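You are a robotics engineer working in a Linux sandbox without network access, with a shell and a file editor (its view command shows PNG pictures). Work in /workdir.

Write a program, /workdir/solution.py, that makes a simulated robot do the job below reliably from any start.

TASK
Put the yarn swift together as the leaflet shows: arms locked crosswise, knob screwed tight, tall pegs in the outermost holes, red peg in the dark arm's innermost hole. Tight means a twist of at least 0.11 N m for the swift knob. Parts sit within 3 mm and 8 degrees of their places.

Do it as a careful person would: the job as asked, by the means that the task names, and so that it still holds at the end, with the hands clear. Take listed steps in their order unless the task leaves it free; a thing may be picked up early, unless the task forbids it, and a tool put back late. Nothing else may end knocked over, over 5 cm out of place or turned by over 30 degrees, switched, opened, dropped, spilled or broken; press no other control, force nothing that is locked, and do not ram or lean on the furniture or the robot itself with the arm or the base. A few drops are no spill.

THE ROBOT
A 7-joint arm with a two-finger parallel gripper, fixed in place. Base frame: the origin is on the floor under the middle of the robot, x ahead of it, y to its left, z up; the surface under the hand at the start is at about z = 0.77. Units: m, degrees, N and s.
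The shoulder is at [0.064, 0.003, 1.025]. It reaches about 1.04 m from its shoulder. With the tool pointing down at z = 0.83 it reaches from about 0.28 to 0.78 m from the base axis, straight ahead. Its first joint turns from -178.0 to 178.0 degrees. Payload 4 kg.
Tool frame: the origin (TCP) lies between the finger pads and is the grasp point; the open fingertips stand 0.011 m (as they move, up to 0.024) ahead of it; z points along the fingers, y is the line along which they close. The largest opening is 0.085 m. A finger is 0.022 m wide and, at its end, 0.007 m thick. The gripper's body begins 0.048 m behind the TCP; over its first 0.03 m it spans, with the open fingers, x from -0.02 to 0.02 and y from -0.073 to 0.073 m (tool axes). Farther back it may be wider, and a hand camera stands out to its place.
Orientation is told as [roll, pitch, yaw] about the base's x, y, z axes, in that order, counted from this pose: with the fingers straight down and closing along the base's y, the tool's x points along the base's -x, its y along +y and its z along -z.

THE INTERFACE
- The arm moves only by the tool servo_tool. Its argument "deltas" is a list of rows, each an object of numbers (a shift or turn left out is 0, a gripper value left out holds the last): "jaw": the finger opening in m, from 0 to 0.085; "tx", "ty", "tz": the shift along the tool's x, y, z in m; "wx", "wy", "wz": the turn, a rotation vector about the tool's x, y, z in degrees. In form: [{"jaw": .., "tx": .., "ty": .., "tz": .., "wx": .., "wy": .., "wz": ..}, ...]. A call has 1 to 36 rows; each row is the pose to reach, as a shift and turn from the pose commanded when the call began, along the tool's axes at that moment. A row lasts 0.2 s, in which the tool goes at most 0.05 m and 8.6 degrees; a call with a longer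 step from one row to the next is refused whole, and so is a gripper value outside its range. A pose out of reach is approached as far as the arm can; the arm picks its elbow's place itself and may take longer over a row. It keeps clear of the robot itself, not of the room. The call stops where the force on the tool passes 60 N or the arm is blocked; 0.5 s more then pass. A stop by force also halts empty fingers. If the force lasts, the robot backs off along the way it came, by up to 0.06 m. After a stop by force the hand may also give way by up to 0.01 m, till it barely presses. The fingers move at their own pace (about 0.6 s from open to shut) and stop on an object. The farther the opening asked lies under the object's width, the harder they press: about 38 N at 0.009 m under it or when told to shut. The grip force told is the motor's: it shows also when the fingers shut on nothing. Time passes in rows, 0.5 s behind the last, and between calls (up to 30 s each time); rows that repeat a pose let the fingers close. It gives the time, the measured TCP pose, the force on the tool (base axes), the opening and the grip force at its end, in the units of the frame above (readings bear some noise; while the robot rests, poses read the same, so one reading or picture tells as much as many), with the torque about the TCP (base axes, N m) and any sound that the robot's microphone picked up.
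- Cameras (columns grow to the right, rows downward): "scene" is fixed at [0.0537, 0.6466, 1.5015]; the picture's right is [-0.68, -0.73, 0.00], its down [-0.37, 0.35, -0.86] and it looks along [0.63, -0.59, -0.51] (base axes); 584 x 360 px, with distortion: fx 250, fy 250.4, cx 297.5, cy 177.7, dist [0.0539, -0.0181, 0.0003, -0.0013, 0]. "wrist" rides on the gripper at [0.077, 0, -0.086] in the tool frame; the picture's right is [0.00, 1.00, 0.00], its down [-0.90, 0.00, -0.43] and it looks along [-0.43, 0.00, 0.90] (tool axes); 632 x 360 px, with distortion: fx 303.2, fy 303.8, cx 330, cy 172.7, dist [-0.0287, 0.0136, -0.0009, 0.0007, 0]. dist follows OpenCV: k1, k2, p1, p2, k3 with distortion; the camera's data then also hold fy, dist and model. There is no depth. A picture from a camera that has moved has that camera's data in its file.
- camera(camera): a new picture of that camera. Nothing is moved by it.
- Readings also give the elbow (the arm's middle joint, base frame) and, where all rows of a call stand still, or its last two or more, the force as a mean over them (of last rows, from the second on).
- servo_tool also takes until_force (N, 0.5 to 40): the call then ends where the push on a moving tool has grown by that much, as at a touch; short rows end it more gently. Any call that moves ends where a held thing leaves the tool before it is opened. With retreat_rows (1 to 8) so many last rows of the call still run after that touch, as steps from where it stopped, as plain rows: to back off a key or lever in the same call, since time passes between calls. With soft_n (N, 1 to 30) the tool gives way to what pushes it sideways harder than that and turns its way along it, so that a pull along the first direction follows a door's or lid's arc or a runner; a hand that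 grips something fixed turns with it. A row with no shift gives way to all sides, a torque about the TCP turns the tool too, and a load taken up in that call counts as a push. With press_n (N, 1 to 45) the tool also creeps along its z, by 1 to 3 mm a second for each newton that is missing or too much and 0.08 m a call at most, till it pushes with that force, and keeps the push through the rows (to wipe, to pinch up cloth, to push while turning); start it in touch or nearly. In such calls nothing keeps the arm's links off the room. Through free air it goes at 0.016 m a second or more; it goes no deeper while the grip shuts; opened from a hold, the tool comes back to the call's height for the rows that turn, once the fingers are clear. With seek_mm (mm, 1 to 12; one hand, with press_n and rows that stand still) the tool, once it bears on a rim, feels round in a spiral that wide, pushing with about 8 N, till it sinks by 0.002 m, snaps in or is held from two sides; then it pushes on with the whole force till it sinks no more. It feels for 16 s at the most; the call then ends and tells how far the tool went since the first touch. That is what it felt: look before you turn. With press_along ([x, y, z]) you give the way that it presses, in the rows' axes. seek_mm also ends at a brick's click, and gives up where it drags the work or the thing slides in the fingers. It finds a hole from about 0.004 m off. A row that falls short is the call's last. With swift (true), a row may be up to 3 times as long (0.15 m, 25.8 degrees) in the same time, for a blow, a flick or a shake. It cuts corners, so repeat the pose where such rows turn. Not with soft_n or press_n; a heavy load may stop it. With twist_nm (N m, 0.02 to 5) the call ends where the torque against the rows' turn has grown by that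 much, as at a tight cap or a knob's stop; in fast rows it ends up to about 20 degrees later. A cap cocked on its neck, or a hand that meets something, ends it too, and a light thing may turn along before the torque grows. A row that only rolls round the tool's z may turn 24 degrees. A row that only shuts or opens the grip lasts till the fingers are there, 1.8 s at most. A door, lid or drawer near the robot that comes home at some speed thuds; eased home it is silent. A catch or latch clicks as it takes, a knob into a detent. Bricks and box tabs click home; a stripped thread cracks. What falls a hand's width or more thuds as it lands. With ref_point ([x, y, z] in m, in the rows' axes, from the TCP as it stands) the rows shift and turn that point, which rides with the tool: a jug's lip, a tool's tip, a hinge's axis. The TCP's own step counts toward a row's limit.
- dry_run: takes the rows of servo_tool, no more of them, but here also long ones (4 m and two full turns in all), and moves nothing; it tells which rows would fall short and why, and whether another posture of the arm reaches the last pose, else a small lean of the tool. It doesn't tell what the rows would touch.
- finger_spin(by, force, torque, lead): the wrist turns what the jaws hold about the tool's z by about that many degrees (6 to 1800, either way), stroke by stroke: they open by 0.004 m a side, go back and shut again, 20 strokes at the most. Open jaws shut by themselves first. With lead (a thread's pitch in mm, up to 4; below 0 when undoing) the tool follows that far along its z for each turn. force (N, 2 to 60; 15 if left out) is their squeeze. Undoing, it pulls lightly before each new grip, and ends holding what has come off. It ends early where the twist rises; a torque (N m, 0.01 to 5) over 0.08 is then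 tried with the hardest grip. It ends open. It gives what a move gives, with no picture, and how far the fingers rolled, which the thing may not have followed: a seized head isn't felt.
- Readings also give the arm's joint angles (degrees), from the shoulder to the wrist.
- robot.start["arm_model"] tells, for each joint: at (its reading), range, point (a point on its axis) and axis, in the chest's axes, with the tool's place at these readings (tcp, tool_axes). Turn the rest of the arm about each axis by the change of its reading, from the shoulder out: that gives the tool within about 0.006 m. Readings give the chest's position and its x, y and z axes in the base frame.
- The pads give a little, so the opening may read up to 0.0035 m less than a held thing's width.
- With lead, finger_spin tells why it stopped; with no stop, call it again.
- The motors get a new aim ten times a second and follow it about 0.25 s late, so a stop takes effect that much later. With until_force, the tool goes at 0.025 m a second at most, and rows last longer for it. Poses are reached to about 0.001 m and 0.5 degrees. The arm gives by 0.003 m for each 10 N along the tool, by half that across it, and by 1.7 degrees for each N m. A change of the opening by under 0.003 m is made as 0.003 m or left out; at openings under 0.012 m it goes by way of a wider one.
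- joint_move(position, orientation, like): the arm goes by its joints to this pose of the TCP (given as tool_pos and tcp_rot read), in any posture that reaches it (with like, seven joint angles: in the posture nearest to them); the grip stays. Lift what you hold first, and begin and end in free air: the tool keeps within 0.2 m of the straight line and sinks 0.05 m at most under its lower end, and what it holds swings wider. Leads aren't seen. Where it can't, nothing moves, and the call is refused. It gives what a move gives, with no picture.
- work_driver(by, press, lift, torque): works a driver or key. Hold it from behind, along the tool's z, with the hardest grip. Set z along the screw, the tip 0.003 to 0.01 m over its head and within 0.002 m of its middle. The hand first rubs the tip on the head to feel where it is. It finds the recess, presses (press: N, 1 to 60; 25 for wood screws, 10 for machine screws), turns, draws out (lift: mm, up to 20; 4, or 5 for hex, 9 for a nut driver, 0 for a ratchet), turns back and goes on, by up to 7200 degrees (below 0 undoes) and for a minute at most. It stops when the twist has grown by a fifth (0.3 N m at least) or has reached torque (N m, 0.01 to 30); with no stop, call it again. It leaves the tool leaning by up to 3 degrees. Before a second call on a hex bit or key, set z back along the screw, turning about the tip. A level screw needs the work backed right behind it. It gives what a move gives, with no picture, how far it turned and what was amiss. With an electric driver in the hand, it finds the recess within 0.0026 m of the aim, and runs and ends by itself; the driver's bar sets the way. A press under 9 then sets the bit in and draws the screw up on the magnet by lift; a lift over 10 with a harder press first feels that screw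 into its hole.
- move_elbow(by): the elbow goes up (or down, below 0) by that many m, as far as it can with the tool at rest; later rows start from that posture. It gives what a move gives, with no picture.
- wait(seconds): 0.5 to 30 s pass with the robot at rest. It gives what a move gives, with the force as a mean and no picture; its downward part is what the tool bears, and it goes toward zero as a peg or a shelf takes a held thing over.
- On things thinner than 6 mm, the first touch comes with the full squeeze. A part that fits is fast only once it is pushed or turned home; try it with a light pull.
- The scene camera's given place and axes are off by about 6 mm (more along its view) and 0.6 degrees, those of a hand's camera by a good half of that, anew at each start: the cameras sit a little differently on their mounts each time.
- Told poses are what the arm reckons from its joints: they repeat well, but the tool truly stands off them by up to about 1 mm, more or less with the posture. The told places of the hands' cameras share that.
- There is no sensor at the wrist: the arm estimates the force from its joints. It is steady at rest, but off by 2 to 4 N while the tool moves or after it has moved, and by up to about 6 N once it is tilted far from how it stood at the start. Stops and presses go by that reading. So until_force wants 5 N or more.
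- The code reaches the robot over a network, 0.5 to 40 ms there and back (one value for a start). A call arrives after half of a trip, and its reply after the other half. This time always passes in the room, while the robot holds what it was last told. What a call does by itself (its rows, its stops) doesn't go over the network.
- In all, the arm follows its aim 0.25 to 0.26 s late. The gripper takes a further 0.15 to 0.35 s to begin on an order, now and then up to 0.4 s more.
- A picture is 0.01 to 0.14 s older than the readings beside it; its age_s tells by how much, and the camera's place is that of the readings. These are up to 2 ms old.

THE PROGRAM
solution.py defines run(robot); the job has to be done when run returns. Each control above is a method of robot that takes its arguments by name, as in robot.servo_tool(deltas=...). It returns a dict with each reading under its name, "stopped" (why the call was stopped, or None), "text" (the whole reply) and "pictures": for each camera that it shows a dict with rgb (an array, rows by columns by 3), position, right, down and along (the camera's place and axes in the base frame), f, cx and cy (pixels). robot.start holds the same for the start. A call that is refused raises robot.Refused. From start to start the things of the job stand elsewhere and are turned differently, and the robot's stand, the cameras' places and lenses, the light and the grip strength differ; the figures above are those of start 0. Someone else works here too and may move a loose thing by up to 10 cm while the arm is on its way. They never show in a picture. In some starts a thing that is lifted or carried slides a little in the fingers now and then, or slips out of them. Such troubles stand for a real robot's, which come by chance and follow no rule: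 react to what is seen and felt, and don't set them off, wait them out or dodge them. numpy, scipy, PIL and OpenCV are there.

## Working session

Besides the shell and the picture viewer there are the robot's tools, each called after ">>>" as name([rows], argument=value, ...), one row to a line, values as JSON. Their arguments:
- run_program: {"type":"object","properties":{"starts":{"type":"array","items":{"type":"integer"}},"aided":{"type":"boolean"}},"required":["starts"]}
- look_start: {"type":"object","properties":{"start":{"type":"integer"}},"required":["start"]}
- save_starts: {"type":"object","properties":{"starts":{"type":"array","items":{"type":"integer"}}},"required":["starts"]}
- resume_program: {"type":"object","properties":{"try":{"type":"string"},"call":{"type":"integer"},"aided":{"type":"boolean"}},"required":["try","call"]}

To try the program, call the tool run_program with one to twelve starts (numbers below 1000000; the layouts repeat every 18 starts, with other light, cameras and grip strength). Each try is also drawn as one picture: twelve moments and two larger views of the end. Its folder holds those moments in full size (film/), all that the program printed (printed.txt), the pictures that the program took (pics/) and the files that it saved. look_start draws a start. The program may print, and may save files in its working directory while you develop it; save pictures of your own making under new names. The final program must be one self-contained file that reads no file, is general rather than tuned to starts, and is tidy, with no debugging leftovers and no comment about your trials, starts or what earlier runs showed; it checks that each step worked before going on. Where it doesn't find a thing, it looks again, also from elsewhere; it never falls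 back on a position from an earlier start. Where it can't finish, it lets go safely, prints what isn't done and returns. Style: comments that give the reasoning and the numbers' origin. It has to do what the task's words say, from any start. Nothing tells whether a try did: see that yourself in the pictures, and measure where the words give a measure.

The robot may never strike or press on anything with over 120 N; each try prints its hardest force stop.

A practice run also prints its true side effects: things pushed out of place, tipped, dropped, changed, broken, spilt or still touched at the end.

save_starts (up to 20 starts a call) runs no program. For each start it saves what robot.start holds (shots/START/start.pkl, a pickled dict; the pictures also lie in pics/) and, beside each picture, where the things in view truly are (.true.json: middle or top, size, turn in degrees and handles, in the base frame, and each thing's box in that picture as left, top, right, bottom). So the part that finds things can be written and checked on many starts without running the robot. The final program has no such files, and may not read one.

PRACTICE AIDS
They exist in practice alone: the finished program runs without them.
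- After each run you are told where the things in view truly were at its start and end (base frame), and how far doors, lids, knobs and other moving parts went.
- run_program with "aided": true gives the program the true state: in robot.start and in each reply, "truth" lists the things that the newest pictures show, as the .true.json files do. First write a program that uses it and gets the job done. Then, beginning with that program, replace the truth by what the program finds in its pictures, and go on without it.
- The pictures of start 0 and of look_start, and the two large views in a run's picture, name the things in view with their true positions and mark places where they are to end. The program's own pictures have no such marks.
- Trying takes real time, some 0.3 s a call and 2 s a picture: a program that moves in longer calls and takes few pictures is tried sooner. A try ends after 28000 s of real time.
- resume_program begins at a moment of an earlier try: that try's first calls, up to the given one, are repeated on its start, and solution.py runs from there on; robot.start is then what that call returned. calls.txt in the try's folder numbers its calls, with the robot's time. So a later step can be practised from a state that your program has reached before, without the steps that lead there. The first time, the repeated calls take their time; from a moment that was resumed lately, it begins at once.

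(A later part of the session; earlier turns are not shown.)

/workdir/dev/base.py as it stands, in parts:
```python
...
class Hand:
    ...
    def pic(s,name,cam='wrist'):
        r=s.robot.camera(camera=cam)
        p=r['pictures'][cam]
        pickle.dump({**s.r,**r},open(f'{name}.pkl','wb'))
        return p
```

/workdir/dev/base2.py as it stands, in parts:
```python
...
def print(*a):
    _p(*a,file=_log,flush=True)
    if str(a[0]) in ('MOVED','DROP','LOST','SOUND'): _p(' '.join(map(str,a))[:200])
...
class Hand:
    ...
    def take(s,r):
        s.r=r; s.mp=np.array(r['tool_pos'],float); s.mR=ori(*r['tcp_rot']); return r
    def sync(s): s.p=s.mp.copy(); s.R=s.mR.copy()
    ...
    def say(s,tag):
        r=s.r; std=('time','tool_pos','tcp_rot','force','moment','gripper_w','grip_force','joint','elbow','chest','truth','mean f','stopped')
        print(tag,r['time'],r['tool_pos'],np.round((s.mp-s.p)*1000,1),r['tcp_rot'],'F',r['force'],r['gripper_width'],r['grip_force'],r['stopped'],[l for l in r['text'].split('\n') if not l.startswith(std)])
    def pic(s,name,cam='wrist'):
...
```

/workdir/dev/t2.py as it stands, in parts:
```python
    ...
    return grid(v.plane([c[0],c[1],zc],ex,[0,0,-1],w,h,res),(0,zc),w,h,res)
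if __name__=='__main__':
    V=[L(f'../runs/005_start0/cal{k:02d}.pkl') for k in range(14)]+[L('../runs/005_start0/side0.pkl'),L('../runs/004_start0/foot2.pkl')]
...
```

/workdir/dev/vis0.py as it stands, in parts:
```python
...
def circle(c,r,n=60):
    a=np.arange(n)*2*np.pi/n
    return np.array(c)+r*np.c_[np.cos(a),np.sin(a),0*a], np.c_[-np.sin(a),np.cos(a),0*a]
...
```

View /workdir/dev/v.png

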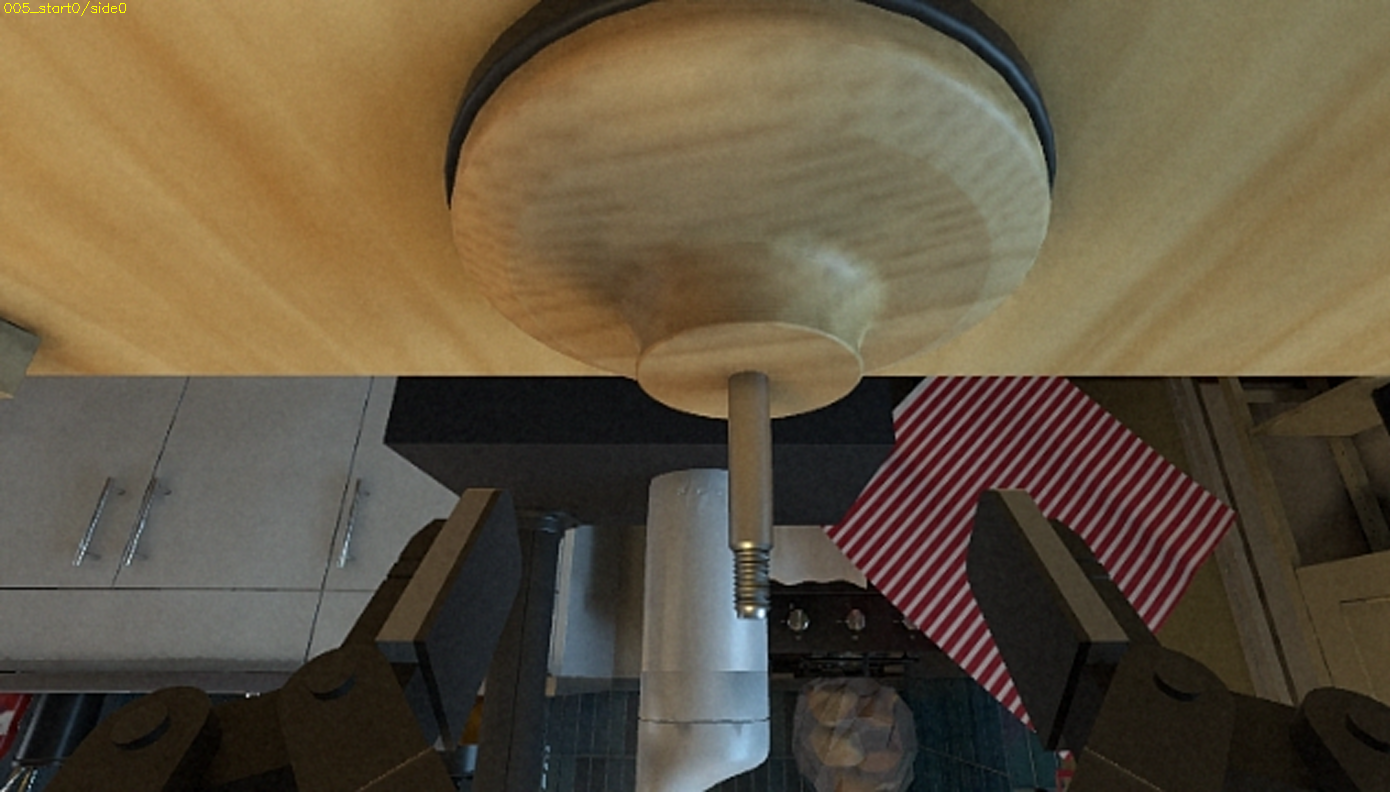

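View /workdir/dev/v2.png

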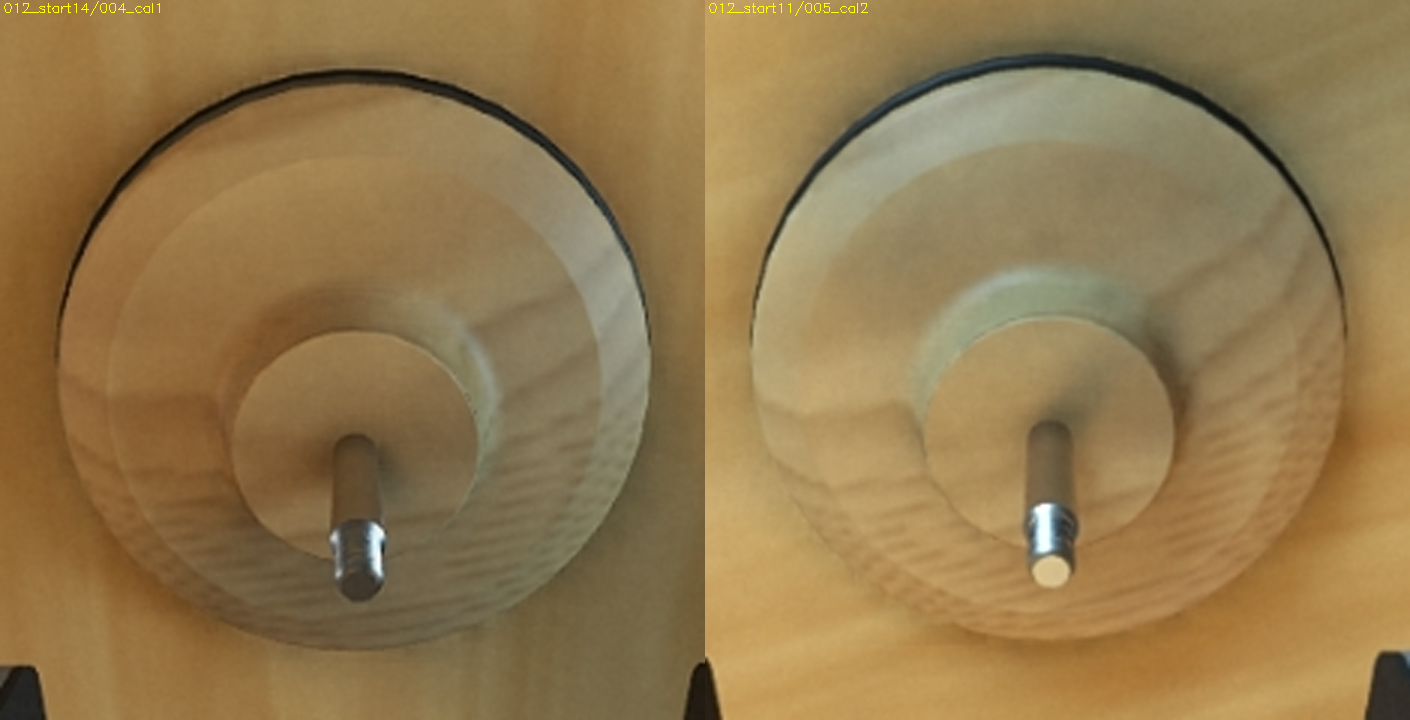

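```bash
mkdir -p /workdir/src; cd /workdir/src; cat > a_base.py <<'E'
import copy

import cv2
import numpy as np
from scipy.ndimage import maximum_filter
from scipy.spatial.transform import Rotation

MM = 0.001
TABLE = 0.77                              # height of the work surface, as given
UP = np.array([0.0, 0.0, 1.0])


# ---------------------------------------------------------------- poses (4 x 4 matrices)

def frame(place=(0, 0, 0), yaw=0.0, pitch=0.0, roll=0.0):
    pose = np.eye(4)
    pose[:3, :3] = Rotation.from_euler("xyz", [roll, pitch, yaw], degrees=True).as_matrix()
    pose[:3, 3] = place
    return pose


def tool_frame(place, yaw, pitch, roll=0.0):
    """The tool's pose from the robot's angles, which count from fingers straight down."""
    return frame(place, yaw, pitch, roll) @ np.diag([-1.0, 1.0, -1.0, 1.0])


def inverse(pose):
    return np.linalg.inv(pose)


def carry(pose, points):
    return np.asarray(points) @ pose[:3, :3].T + pose[:3, 3]


def nudged(pose, change):
    """The pose shifted (m) and turned (rad) along and about its own axes."""
    step = np.eye(4)
    step[:3, 3] = change[:3]
    step[:3, :3] = cv2.Rodrigues(np.array(change[3:], float))[0]
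    return pose @ step


def unit(angle):
    return np.array([np.cos(np.radians(angle)), np.sin(np.radians(angle))])


def bearing(vector):
    return np.degrees(np.arctan2(vector[1], vector[0]))


def wrap(angle, period=360):
    return (angle + period / 2) % period - period / 2


def tilt(pose):
    return np.degrees(np.arccos(np.clip(pose[2, 2], -1, 1)))


def apart(a, b):
    """Level distance between two poses."""
    return np.linalg.norm(a[:2, 3] - b[:2, 3])


E
cat > b_shapes.py <<'E'
# ---------------------------------------------------------------- shapes

class Turned:
    """A body of revolution about z, given by its section as (radius, height) in mm.

    The section runs from the underside outward, up, and inward again. A corner marked with a
    third number shows as a line even where it is no silhouette.
    """

    SPACING = 1.5 * MM

    def __init__(self, section):
        self.corners = np.array([c[:2] for c in section], float) * MM
        self.creases = np.array([len(c) > 2 for c in section])
        self.radius, self.height = self.corners.max(axis=0)
        self.size = np.hypot(2 * self.radius, self.height)
        # The section as a bitmap of 0.2 mm cells, a little shrunk so that it doesn't hide its own skin.
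        cells = np.zeros((int(self.height / 2e-4) + 12, int(self.radius / 2e-4) + 12), np.uint8)
        outline = np.round(self.corners / 2e-4 + [0, 4]).astype(np.int32)
        self.cells = cv2.erode(cv2.fillPoly(cells, [outline], 1), np.ones((5, 5), np.uint8)) > 0

    def contains(self, points):
        col = np.minimum(np.hypot(points[..., 0], points[..., 1]) / 2e-4, self.cells.shape[1] - 1)
        row = np.clip(points[..., 2] / 2e-4 + 4.5, 0, self.cells.shape[0] - 1)
        return self.cells[row.astype(int), col.astype(int)]

    def lines(self, eye):
        """Points and directions of the creases and of the silhouette as seen from eye."""
        away, toward = np.hypot(eye[0], eye[1]), np.arctan2(eye[1], eye[0])
        run = np.roll(self.corners, -1, axis=0) - self.corners
        points, directions = [], []
        for k, (r, h) in enumerate(self.corners):
            if r > 0:
                count = int(np.clip(2 * np.pi * r / self.SPACING, 20, 120))
                a = np.arange(count) * 2 * np.pi / count
                facing = [dh * (away * np.cos(a - toward) - r) - dr * (eye[2] - h) > 0
                          for dr, dh in (run[k - 1], run[k])]
                a = a[facing[0] | facing[1] if self.creases[k] else facing[0] ^ facing[1]]
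                points.append(np.c_[r * np.cos(a), r * np.sin(a), np.full(len(a), h)])
                directions.append(np.c_[-np.sin(a), np.cos(a), 0 * a])
            dr, dh = run[k]
            grazing = (r + dr / dh * (eye[2] - h)) / away if dh > 0 else 1
            if abs(grazing) < 1:
                count = max(1, int(np.hypot(dr, dh) / self.SPACING))
                share = (np.arange(count) + 0.5) / count
                for a in toward + np.arccos(grazing) * np.array([-1, 1]):
                    side = np.array([dr * np.cos(a), dr * np.sin(a), dh])
                    points.append([r * np.cos(a), r * np.sin(a), h] + share[:, None] * side)
                    directions.append(np.tile(side / np.linalg.norm(side), (count, 1)))
        return np.vstack(points), np.vstack(directions)


E
cat > c_vision.py <<'E'
# ---------------------------------------------------------------- pictures

def sample(image, spots, how=cv2.INTER_LINEAR):
    """The image's values at a two-dimensional array of (column, row) spots."""
    return cv2.remap(image, np.ascontiguousarray(spots, np.float32), None, how,
                     borderMode=cv2.BORDER_REPLICATE)


def told_eye(picture):
    left, _, right = np.linalg.svd(np.array([picture[k] for k in ("right", "down", "along")]).T)
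    eye = frame(picture["position"])
    eye[:3, :3] = left @ right
    return eye


def fingertip(jaw):
    """How far the fingertips stand ahead of the TCP; they swing forward as they close."""
    return np.interp(jaw, [0.016, 0.032, 0.050, 0.068, 0.085], [0.0245, 0.0237, 0.0212, 0.017, 0.011])


def finger_back(jaw, z):
    """The outer side of a finger and its links at the tool's z."""
    behind = fingertip(jaw) - z
    back = jaw / 2 + np.interp(behind, [0, 0.035, 0.048], [0.007, 0.015, 0.031])
    return np.maximum(back, np.interp(z, [-0.06, -0.02], [0.073, 0]))


class View:
    """One undistorted picture of the hand camera with the tool's pose at that moment."""

    def __init__(self, picture, told_mount, mount, jaw):
        self.tool = told_eye(picture) @ inverse(told_mount)
        self.mount, self.jaw = mount, jaw
        self.load = []                    # (shape, pose in the tool) of what the fingers hold
        self.focal = np.array([picture["f"], picture.get("fy", picture["f"])])
        self.middle = np.array([picture["cx"], picture["cy"]])
        lens = np.array([[self.focal[0], 0, self.middle[0]], [0, self.focal[1], self.middle[1]], [0, 0, 1]])
        self.extent = np.array(picture["rgb"].shape[1::-1])
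        spots, _ = cv2.initUndistortRectifyMap(lens, np.array(picture.get("dist", [0] * 5), float), None,
                                               lens, tuple(self.extent), cv2.CV_32FC2)
        self.rgb = sample(cv2.GaussianBlur(picture["rgb"].astype(np.float32), (0, 0), 0.7), spots, cv2.INTER_CUBIC)
        # The grain of the picture: a vector at twice the gradient's angle. It has length 1 on a
        # clear edge, and averages to nothing over clutter. Steps under about 2 % of the
        # brightness per pixel (wood grain, noise) count little.
        gx, gy = (cv2.Sobel(self.rgb, -1, k, 1 - k, scale=1 / 8) for k in (1, 0))
        xx, yy, xy = (gx * gx).mean(2), (gy * gy).mean(2), (gx * gy).mean(2)
        self.faint = 0.6 + 0.015 * cv2.blur(self.rgb.mean(2), (5, 5))
        self.grain = np.dstack([xx - yy, 2 * xy]) / (xx + yy + self.faint ** 2)[..., None]
        self.soft_grain = cv2.GaussianBlur(self.grain, (0, 0), 1.0)

    @property
    def eye(self):
        return self.tool @ self.mount

    def from_hand(self):
        """The same picture in the tool's axes, for measuring what the fingers hold."""
        view = copy.copy(self)
        view.tool, view.load = np.eye(4), []
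        return view

    def pixels(self, seen):
        """Pixels of points that are given in the camera's axes."""
        return seen[..., :2] / np.maximum(seen[..., 2:], 0.01) * self.focal + self.middle

    def project(self, points):
        return self.pixels(carry(inverse(self.eye), points))

    def shows(self, points):
        """Which points lie in the picture and not behind the gripper."""
        spots = self.project(points)
        shown = np.all((spots > 3) & (spots < self.extent - 4), axis=-1)
        eye, points = self.mount[:3, 3], carry(inverse(self.tool), points)
        for x in (0.012, 0.0, -0.012):     # the fingers' two faces and their middle
            share = (eye[0] - x) / np.maximum(eye[0] - points[..., 0], 1e-6)
            _, y, z = np.moveaxis(eye + share[..., None] * (points - eye), -1, 0)
            finger = (z < fingertip(self.jaw) + 0.002) & (np.abs(y) < finger_back(self.jaw, z) + 0.003)
            shown &= ~((share < 1) & finger & ((np.abs(y) > self.jaw / 2 - 0.001) | (z < -0.025)))
        return shown

    def unhidden(self, points, bodies):
        """Which points have none of the (shape, pose) bodies between them and the camera."""
        free = np.ones(len(points), bool)
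        for shape, pose in bodies:
            start, eye = carry(inverse(pose), points), carry(inverse(pose), self.eye[:3, 3])
            ray = eye - start
            # Only the stretch of each ray between the body's underside and its top can be blocked.
            rise = np.where(np.abs(ray[:, 2]) < 1e-6, 1e-6, ray[:, 2])
            ends = np.clip((np.array([[0], [shape.height]]) - start[:, 2]) / rise, 0, 1)
            near, far = ends.min(axis=0), ends.max(axis=0)
            share = near[:, None] + (far - near)[:, None] * np.linspace(0.02, 1, 40) ** 1.5
            free &= ~shape.contains(start[:, None] + share[..., None] * ray[:, None]).any(axis=1)
        return free

    def outline(self, shape, pose, others=(), masked=True):
        """The shape's visible lines: points in its own axes, their pixels and the lines' normals."""
        points, directions = shape.lines(carry(inverse(pose), self.eye[:3, 3]))
        bodies = [(shape, pose), *others]
        if masked:
            shown = self.shows(carry(pose, points))
            points, directions = points[shown], directions[shown]
            bodies += [(held, self.tool @ grip) for held, grip in self.load]
        free = self.unhidden(carry(pose, points), bodies)
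        points, directions = points[free], directions[free]
        spots = self.project(carry(pose, points))
        along = self.project(carry(pose, points + 1e-4 * directions)) - spots
        along /= np.linalg.norm(along, axis=1, keepdims=True) + 1e-12
        return points, spots, along[:, ::-1] * [1, -1]

    def nearest_edges(self, spots, normals, reach):
        """For each spot, the best edge within reach pixels along its normal, and a weight."""
        offsets = np.arange(-reach - 1, reach + 1.01, 0.5)
        line = spots[:, None] + normals[:, None] * offsets[:, None]
        aside = (normals[:, ::-1] * [1, -1])[:, None]
        colour = sum(sample(self.rgb, line + k * aside, cv2.INTER_CUBIC) for k in (-1, 0, 1)) / 3
        slope = np.sqrt(np.mean((colour[:, 2:] - colour[:, :-2]) ** 2, axis=2))
        before, here, after, offsets = slope[:, :-2], slope[:, 1:-1], slope[:, 2:], offsets[2:-2]
        strength = here / (here + 2 * sample(self.faint, spots[:, None]))
        strength *= (here >= before) & (here >= after)
        best = np.argmax(strength * np.exp(-0.5 * (offsets / reach) ** 2), axis=1)
        before, here, after, strength = (a[np.arange(len(best)), best] for a in (before, here, after, strength))
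        offset = offsets[best] + 0.25 * (before - after) / np.minimum(before - 2 * here + after, -1e-6) * (strength > 0)
        return spots + normals * offset[:, None], strength ** 2


def doubled(normals):
    return np.c_[normals[:, 0] ** 2 - normals[:, 1] ** 2, 2 * normals[:, 0] * normals[:, 1]]


def support(views, shape, pose, others=()):
    """How well the shape's lines lie on edges (0 for clutter, 1 at best), and how many points show."""
    agree = [np.zeros(0)]
    for view in views:
        _, spots, normals = view.outline(shape, pose, others)
        if len(spots):
            agree.append(np.sum(sample(view.grain, spots[None])[0] * doubled(normals), axis=1))
    agree = np.concatenate(agree)
    return agree.sum() / max(len(agree), 1), len(agree)


def fit(views, shape, pose, slack, others=(), reaches=(4, 3, 2, 1.5, 1.5), mount_slack=None):
    """Moves the pose till the shape's lines lie on the pictures' edges.

    slack tells how far the pose may be off along and about its own axes (mm, degrees). With
    mount_slack, the camera's place on the hand is fitted too, and set in the views.
    """
    scale = np.array([MM] * 3 + [np.radians(1)] * 3)
    spread = np.r_[slack * scale, (mount_slack or [0] * 6) * scale]
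    free = np.flatnonzero(spread)
    start, mount, change = pose, views[0].mount, np.zeros(12)
    for reach in reaches:
        found = []
        for view in views:
            points, spots, normals = view.outline(shape, pose, others)
            if len(points):
                found.append((view, points, normals, *view.nearest_edges(spots, normals, reach)))
        if not found:
            break

        def misses(trial):
            into_camera, moved = inverse(nudged(mount, trial[6:])), nudged(start, trial[:6])
            return np.concatenate([
                np.sum((view.pixels(carry(into_camera @ inverse(view.tool) @ moved, points)) - edges) * normals, axis=1)
                for view, points, normals, edges, _ in found])

        miss = misses(change)
        slopes = np.array([misses(change + 1e-3 * spread * np.eye(12)[k]) - miss for k in free]).T / 1e-3
        strength = np.concatenate([f[-1] for f in found])
        state, step = change[free] / spread[free], np.zeros(len(free))
        for _ in range(6):
            # Cauchy weights drop stray edges. Neighbouring points err alike, so each counts as a
            # measurement of only about a pixel.
            weight = strength / (1 + ((miss + slopes @ step) / (reach / 4)) ** 2)
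            step = -np.linalg.solve(slopes.T * weight @ slopes + np.eye(len(free)), slopes.T * weight @ miss + state)
        change[free] += step * spread[free]
        pose = nudged(start, change[:6])
        for view in views:
            view.mount = nudged(mount, change[6:])
    return pose


E
cat > /workdir/dev/lib.py <<'E'
import glob,pickle,os,time
for _f in sorted(glob.glob('/workdir/src/[a-d]_*.py')): exec(compile(open(_f).read(),_f,'exec'))
RUNS=sorted(glob.glob('/workdir/runs/01[12]_start*'),key=lambda d:int(d.split('start')[1]))
def sno(d): return int(d.split('start')[1].split('/')[0])
def told_mount(d):
    s=pickle.load(open(f'/workdir/shots/{sno(d)}/start.pkl','rb'))
    r,p,y=s['tcp_rot']; return inverse(tool_frame(s['tool_pos'],y,p,r))@told_eye(s['pictures']['wrist'])
_tm={}
def load(f,cal=True):
    d=os.path.dirname(f); r=pickle.load(open(f,'rb'))
    if d not in _tm: _tm[d]=told_mount(d)
    m=_tm[d]; c=f'/workdir/dev/cal/{sno(d)}.npy'
    v=View(r['pictures']['wrist'],m,np.load(c) if cal and os.path.exists(c) else m,r.get('gripper_width',0.085))
    tr=r.get('truth',[]); tr=tr['things'] if isinstance(tr,dict) else tr
    v.truth=[t for t in tr if 'size' in t]; v.r=r; v.name=f.replace('/workdir/runs/','')[:-4]; return v
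def pic(d,tag,cal=True):
    g=sorted(glob.glob(f'{d}/[0-9][0-9][0-9]_{tag}.pkl')); return load(g[-1],cal) if g else None
def true(v,name,near=None):
    c=[t for t in v.truth if t['name']==name]
    if not c: return None
    near=v.tool[:3,3] if near is None else near
    return min(c,key=lambda t:np.linalg.norm(np.subtract(t['centre'][:len(near)],near)))
def overlay(v,items,sc=3,crop=None,pad=25,gain=1):
    im=cv2.resize(np.clip(v.rgb[:,:,::-1]*gain,0,255).astype(np.uint8),None,fx=sc,fy=sc,interpolation=cv2.INTER_CUBIC); al=[]
    for it in items:
        _,uv,_=v.outline(it[0],it[1],it[2] if len(it)>2 else ()); al.append(uv)
        for x,y in np.round((uv+.5)*sc-.5).astype(int): im[y:y+1+(sc<3),x:x+1+(sc<3)]=(0,255,0)
    if crop:
        al=np.vstack(al); c=(al.min(0)+al.max(0))/2 if len(al) else v.middle
        im=cv2.getRectSubPix(im,(int(crop[0]*sc),int(crop[1]*sc)),tuple(map(float,np.round(c*sc))))
    cv2.putText(im,v.name[4:],(3,12),0,0.4,(0,255,255),1); return im
def sheet(ims,c,o='/workdir/dev/v.png'):
    H=max(i.shape[0] for i in ims);W=max(i.shape[1] for i in ims)
    ims=[np.pad(i,((0,H-i.shape[0]),(0,W-i.shape[1]),(0,0))) for i in ims]
    while len(ims)%c: ims.append(np.zeros_like(ims[0]))
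    cv2.imwrite(o,np.vstack([np.hstack(ims[i:i+c]) for i in range(0,len(ims),c)]))
np.set_printoptions(precision=2,suppress=True,linewidth=200)
E
mkdir -p /workdir/dev/cal; cd /workdir/dev; cat > c1.py <<'E'
from lib import *
FOOT=Turned([(0,0),(76.5,0),(76.5,8),(74,8),(74,19),(73,20.5),(60,26),(34,28),(27,40),(27,50,1),(5,50,1),(5,90),(4,90),(4,104),(3,105),(0,105)])
for d in RUNS:
    V=[pic(d,f'cal{k}',False) for k in range(5)]; F=true(V[-1],'swift foot')['centre']
    V=[v for v in V if np.allclose(true(v,'swift foot')['centre'],F,atol=0.0015)]
    m0=V[0].mount; t=time.time()
    pose=fit(V,FOOT,frame([F[0],F[1],TABLE]),[5,5,0,0,0,0],reaches=(10,8,6,4,3,2,1.5,1.5),mount_slack=[4,4,4,.4,.4,.4])
    e=inverse(m0)@V[0].mount
    print(sno(d),len(V),(pose[:2,3]-F[:2])*1000,e[:3,3]*1000,Rotation.from_matrix(e[:3,:3]).as_rotvec(degrees=True),np.array([support([v],FOOT,pose)[0] for v in V]),round(time.time()-t,2))
    np.save(f'cal/{sno(d)}.npy',V[0].mount)
    if sno(d)==14: sheet([overlay(v,[(FOOT,pose)],3,(230,230)) for v in V[1:]],2)
E
python c1.py
```

```text
0 5 [0.36 0.3 ] [-3.47 -0.34 -3.31] [-0.27  0.07  0.02] [0.72 0.77 0.76 0.85 0.72] 0.18
1 5 [ 0.99 -1.15] [ 1.81  0.24 -0.47] [-0.15 -0.14  0.57] [0.76 0.76 0.77 0.81 0.73] 0.18
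4 5 [-0.26  0.24] [-2.7   1.9  -0.49] [ 0.44  0.44 -0.05] [0.72 0.7  0.76 0.8  0.66] 0.18
5 5 [-0.11 -0.04] [ 2.02  0.19 -6.54] [ 0.03  0.09 -0.13] [0.75 0.76 0.79 0.84 0.74] 0.18
6 5 [-1.04 -0.65] [ 0.42 -1.13 -2.26] [ 0.07  0.22 -0.1 ] [0.68 0.7  0.79 0.81 0.69] 0.17
7 5 [0.8  1.23] [ 2.22  0.04 -3.19] [-0.25  0.22  0.16] [0.76 0.76 0.81 0.83 0.78] 0.18
8 3 [-1.04  0.66] [1.58 1.47 1.67] [-0.16 -0.26  0.14] [0.68 0.77 0.71] 0.09
9 5 [ 0.62 -0.76] [-2.38  2.67  7.11] [-0.16 -0.23 -0.02] [0.69 0.71 0.74 0.78 0.68] 0.17
10 5 [-0.81 -0.  ] [ 3.53 -2.67 -3.94] [ 0.12  0.17 -0.14] [0.74 0.78 0.79 0.85 0.77] 0.17
11 5 [-0.14 -1.21] [ 0.79 -0.34  1.49] [0.15 0.21 0.42] [0.73 0.75 0.79 0.82 0.71] 0.17
12 5 [-0.49 -0.49] [ 0.26 -3.03  8.57] [-0.33 -0.2  -0.32] [0.72 0.73 0.77 0.81 0.72] 0.17
13 5 [0.23 0.11] [  0.25   1.11 -11.13] [ 0.07  0.41 -0.15] [0.75 0.76 0.81 0.85 0.75] 0.17
14 5 [0.45 0.23] [-2.18 -3.09 -0.03] [ 0.06 -0.07  0.01] [0.76 0.77 0.81 0.86 0.75] 0.17
15 5 [-0.34 -0.64] [ 0.16 -3.82  5.35] [-0.14 -0.24  0.52] [0.74 0.76 0.77 0.82 0.7 ] 0.17
16 5 [-1.29 -0.47] [ 1.35 -0.44 -5.67] [ 0.14  0.35 -0.07] [0.76 0.77 0.81 0.81 0.75] 0.18
17 5 [-0.04 -0.58] [-2.75  2.02  1.31] [-0.14 -0.21 -0.05] [0.76 0.76 0.79 0.83 0.72] 0.17
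```

View /workdir/dev/v.png

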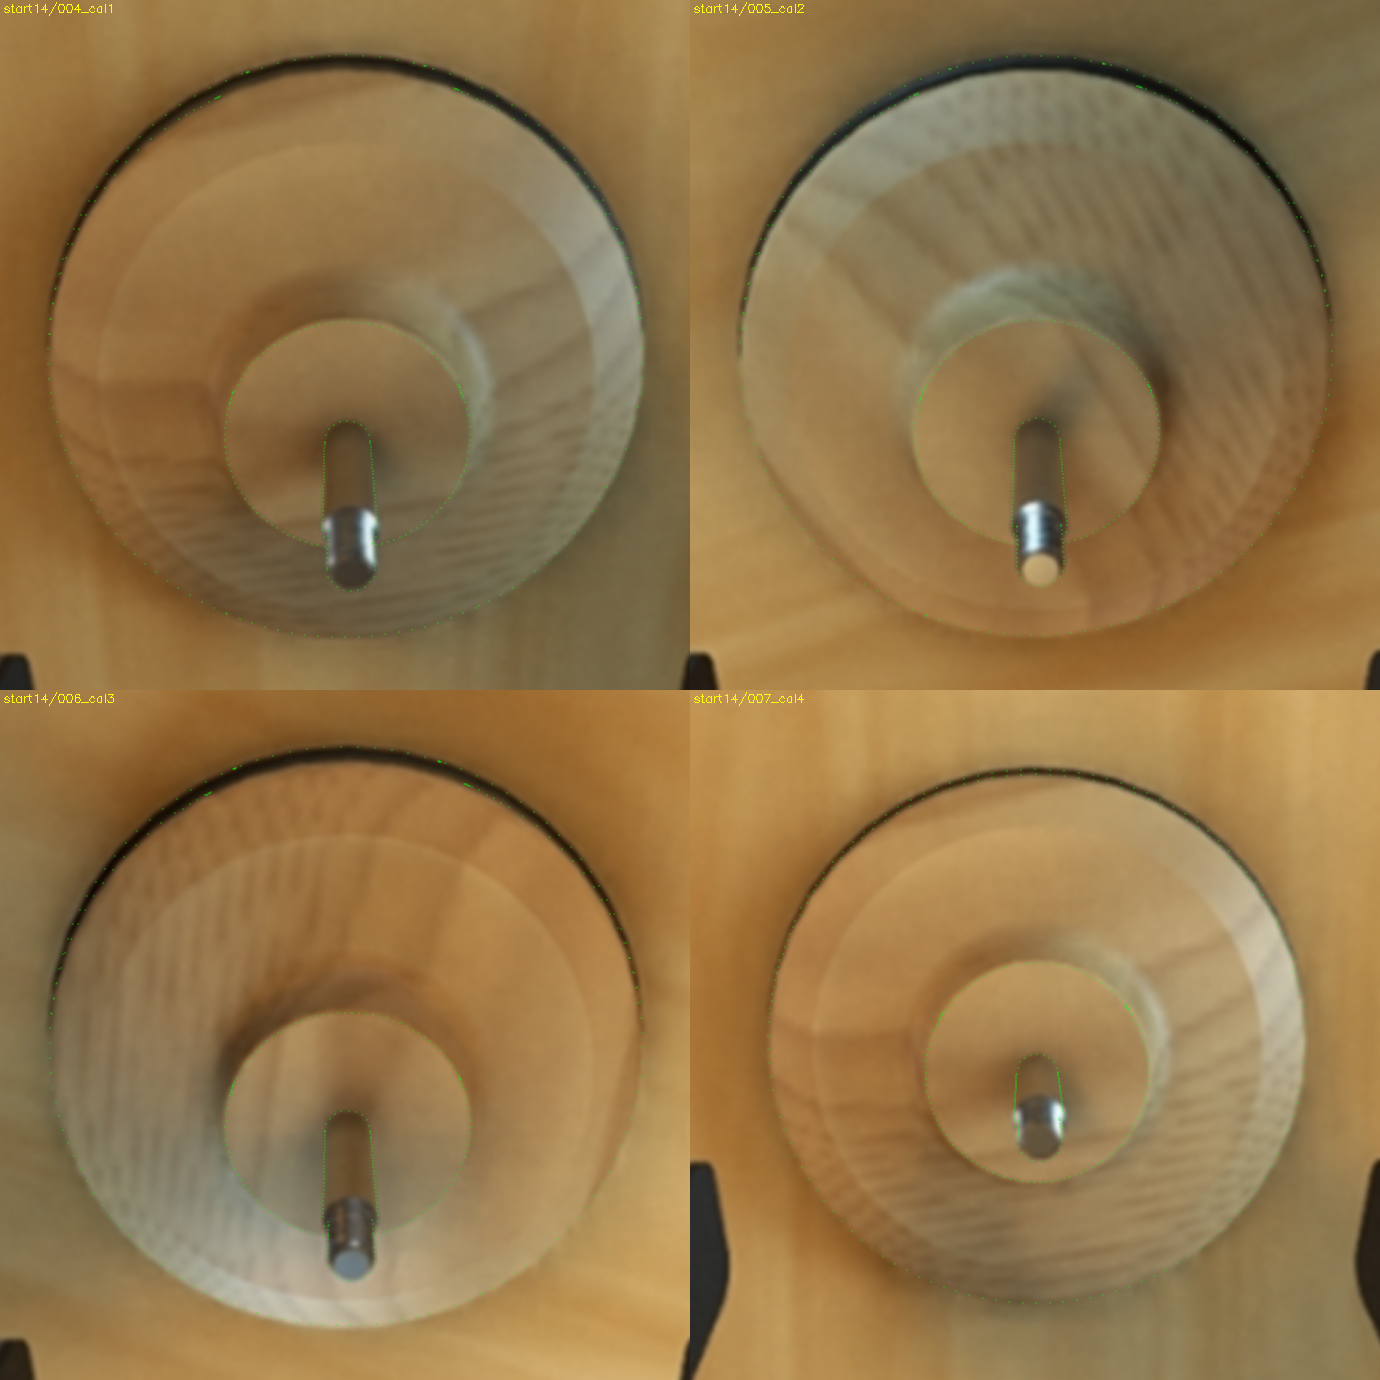

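```bash
cd /workdir/dev; cat > c2.py <<'E'
from lib import *
FOOT=Turned([(0,0),(76.5,0),(76.5,8),(74,8),(74,19),(73,20.5),(60,26),(34,28),(27,40),(27,50,1),(5,50,1),(5,90),(4,90),(4,104),(3,105),(0,105)])
def section(items,r0,r1,h0,h1,res,shape=None,nb=8):
    r,h=np.meshgrid(np.arange(r0,r1,res)*MM,np.arange(h1,h0,-res)*MM); acc=np.zeros((nb,)+r.shape); cnt=np.zeros((nb,)+r.shape)
    for v,pose in items:
        e=carry(inverse(pose),v.eye[:3,3])
        for a in np.arange(0,360,9):
            u=np.r_[unit(a),0]; t=np.r_[unit(a+90),0]
            P=r[...,None]*u+h[...,None]*UP; W=carry(pose,P); uv=v.project(W); d=v.project(carry(pose,P+1e-4*t))-uv; d/=np.linalg.norm(d,axis=2,keepdims=True); n=d[...,::-1]*[1,-1]
            g=np.linalg.norm(sample(v.rgb,uv+.5*n,cv2.INTER_CUBIC)-sample(v.rgb,uv-.5*n,cv2.INTER_CUBIC),axis=2); g=g/(g+12); ok=v.shows(W)
            el=np.degrees(np.arctan2(e@u-(r0+r1)/2*MM,e[2]-(h0+h1)/2*MM)); b=int(np.clip((el+60)/120*nb,0,nb-1))
            acc[b]+=g*ok; cnt[b]+=ok
    m=acc/np.maximum(cnt,1); m=m/np.maximum(m.max(axis=(1,2),keepdims=True),1e-6); im=m.sum(0); im=(im/im.max())**1.5*255
    im=cv2.cvtColor(im.astype(np.uint8),cv2.COLOR_GRAY2BGR)
    st=5 if res>0.06 else 2
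    for x in np.arange(np.ceil(r0/st)*st,r1,st):
        cv2.putText(im,f'{x:.0f}',(int((x-r0)/res)-5,im.shape[0]-3),0,0.35,(0,255,0))
        for y in np.arange(np.ceil(h0/st)*st,h1,st):
            cv2.circle(im,(int((x-r0)/res),int((h1-y)/res)),1,(0,255,0),-1); cv2.putText(im,f'{y:.0f}',(2,int((h1-y)/res)+4),0,0.35,(0,255,0))
    if shape is not None: cv2.polylines(im,[np.round((shape.corners/MM-[r0,h1])*[1,-1]/res).astype(np.int32)],False,(0,0,255),1)
    return im
if __name__=='__main__':
    items=[]
    for d in RUNS[::2]:
        if sno(d)==8: continue
        for tag in ('survey1','survey2','cal0','cal1','cal2','cal3','cal4','light_way','disc_over'):
            v=pic(d,tag); t=v and true(v,'swift foot')
            if not t: continue
            if tag=='disc_over': continue
            pose=fit([v],FOOT,frame([*t['centre'][:2],TABLE]),[2,2,0,0,0,0]); items.append((v,pose))
    sheet([section(items,55,85,-5,32,0.06,FOOT),section(items,20,40,25,57,0.06,FOOT),section(items,0,12,82,110,0.05,FOOT)],3)
E
time python c2.py
```

```text
real	6m57.641s
user	6m58.408s
sys	0m21.074s
```

View /workdir/dev/v.png

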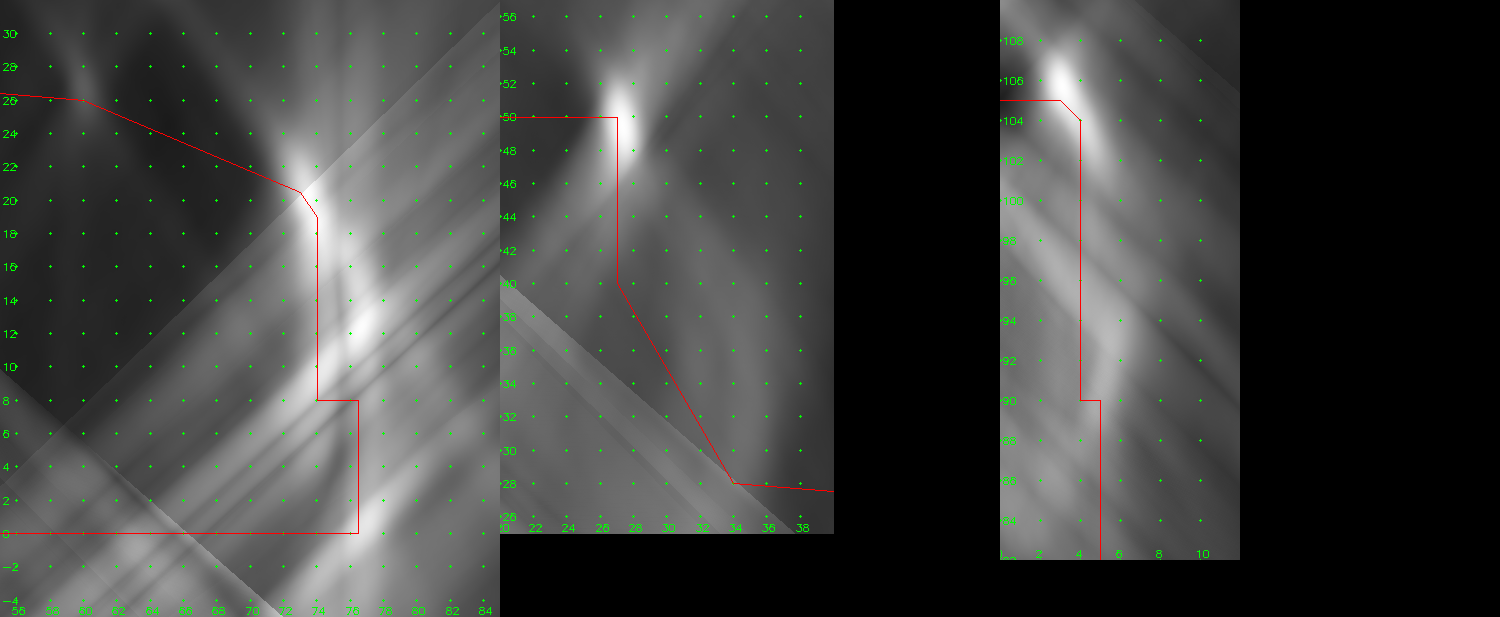

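```bash
cd /workdir; d=runs/012_start14; python dev/show.py $d/01[0345]*.pkl $d/04[156]*.pkl $d/05[045]*.pkl $d/058*.pkl $d/049*.pkl -c 4 -s 1.8 --crop 225 60 430 300 -g 1.2; python dev/show.py $d/01[89]*.pkl $d/02[347]*.pkl $d/03[0458]*.pkl  -c 3 -s 1.6 --crop 180 0 480 290 -g 1.2 -o dev/v2.png
```

```text
(no output)
```

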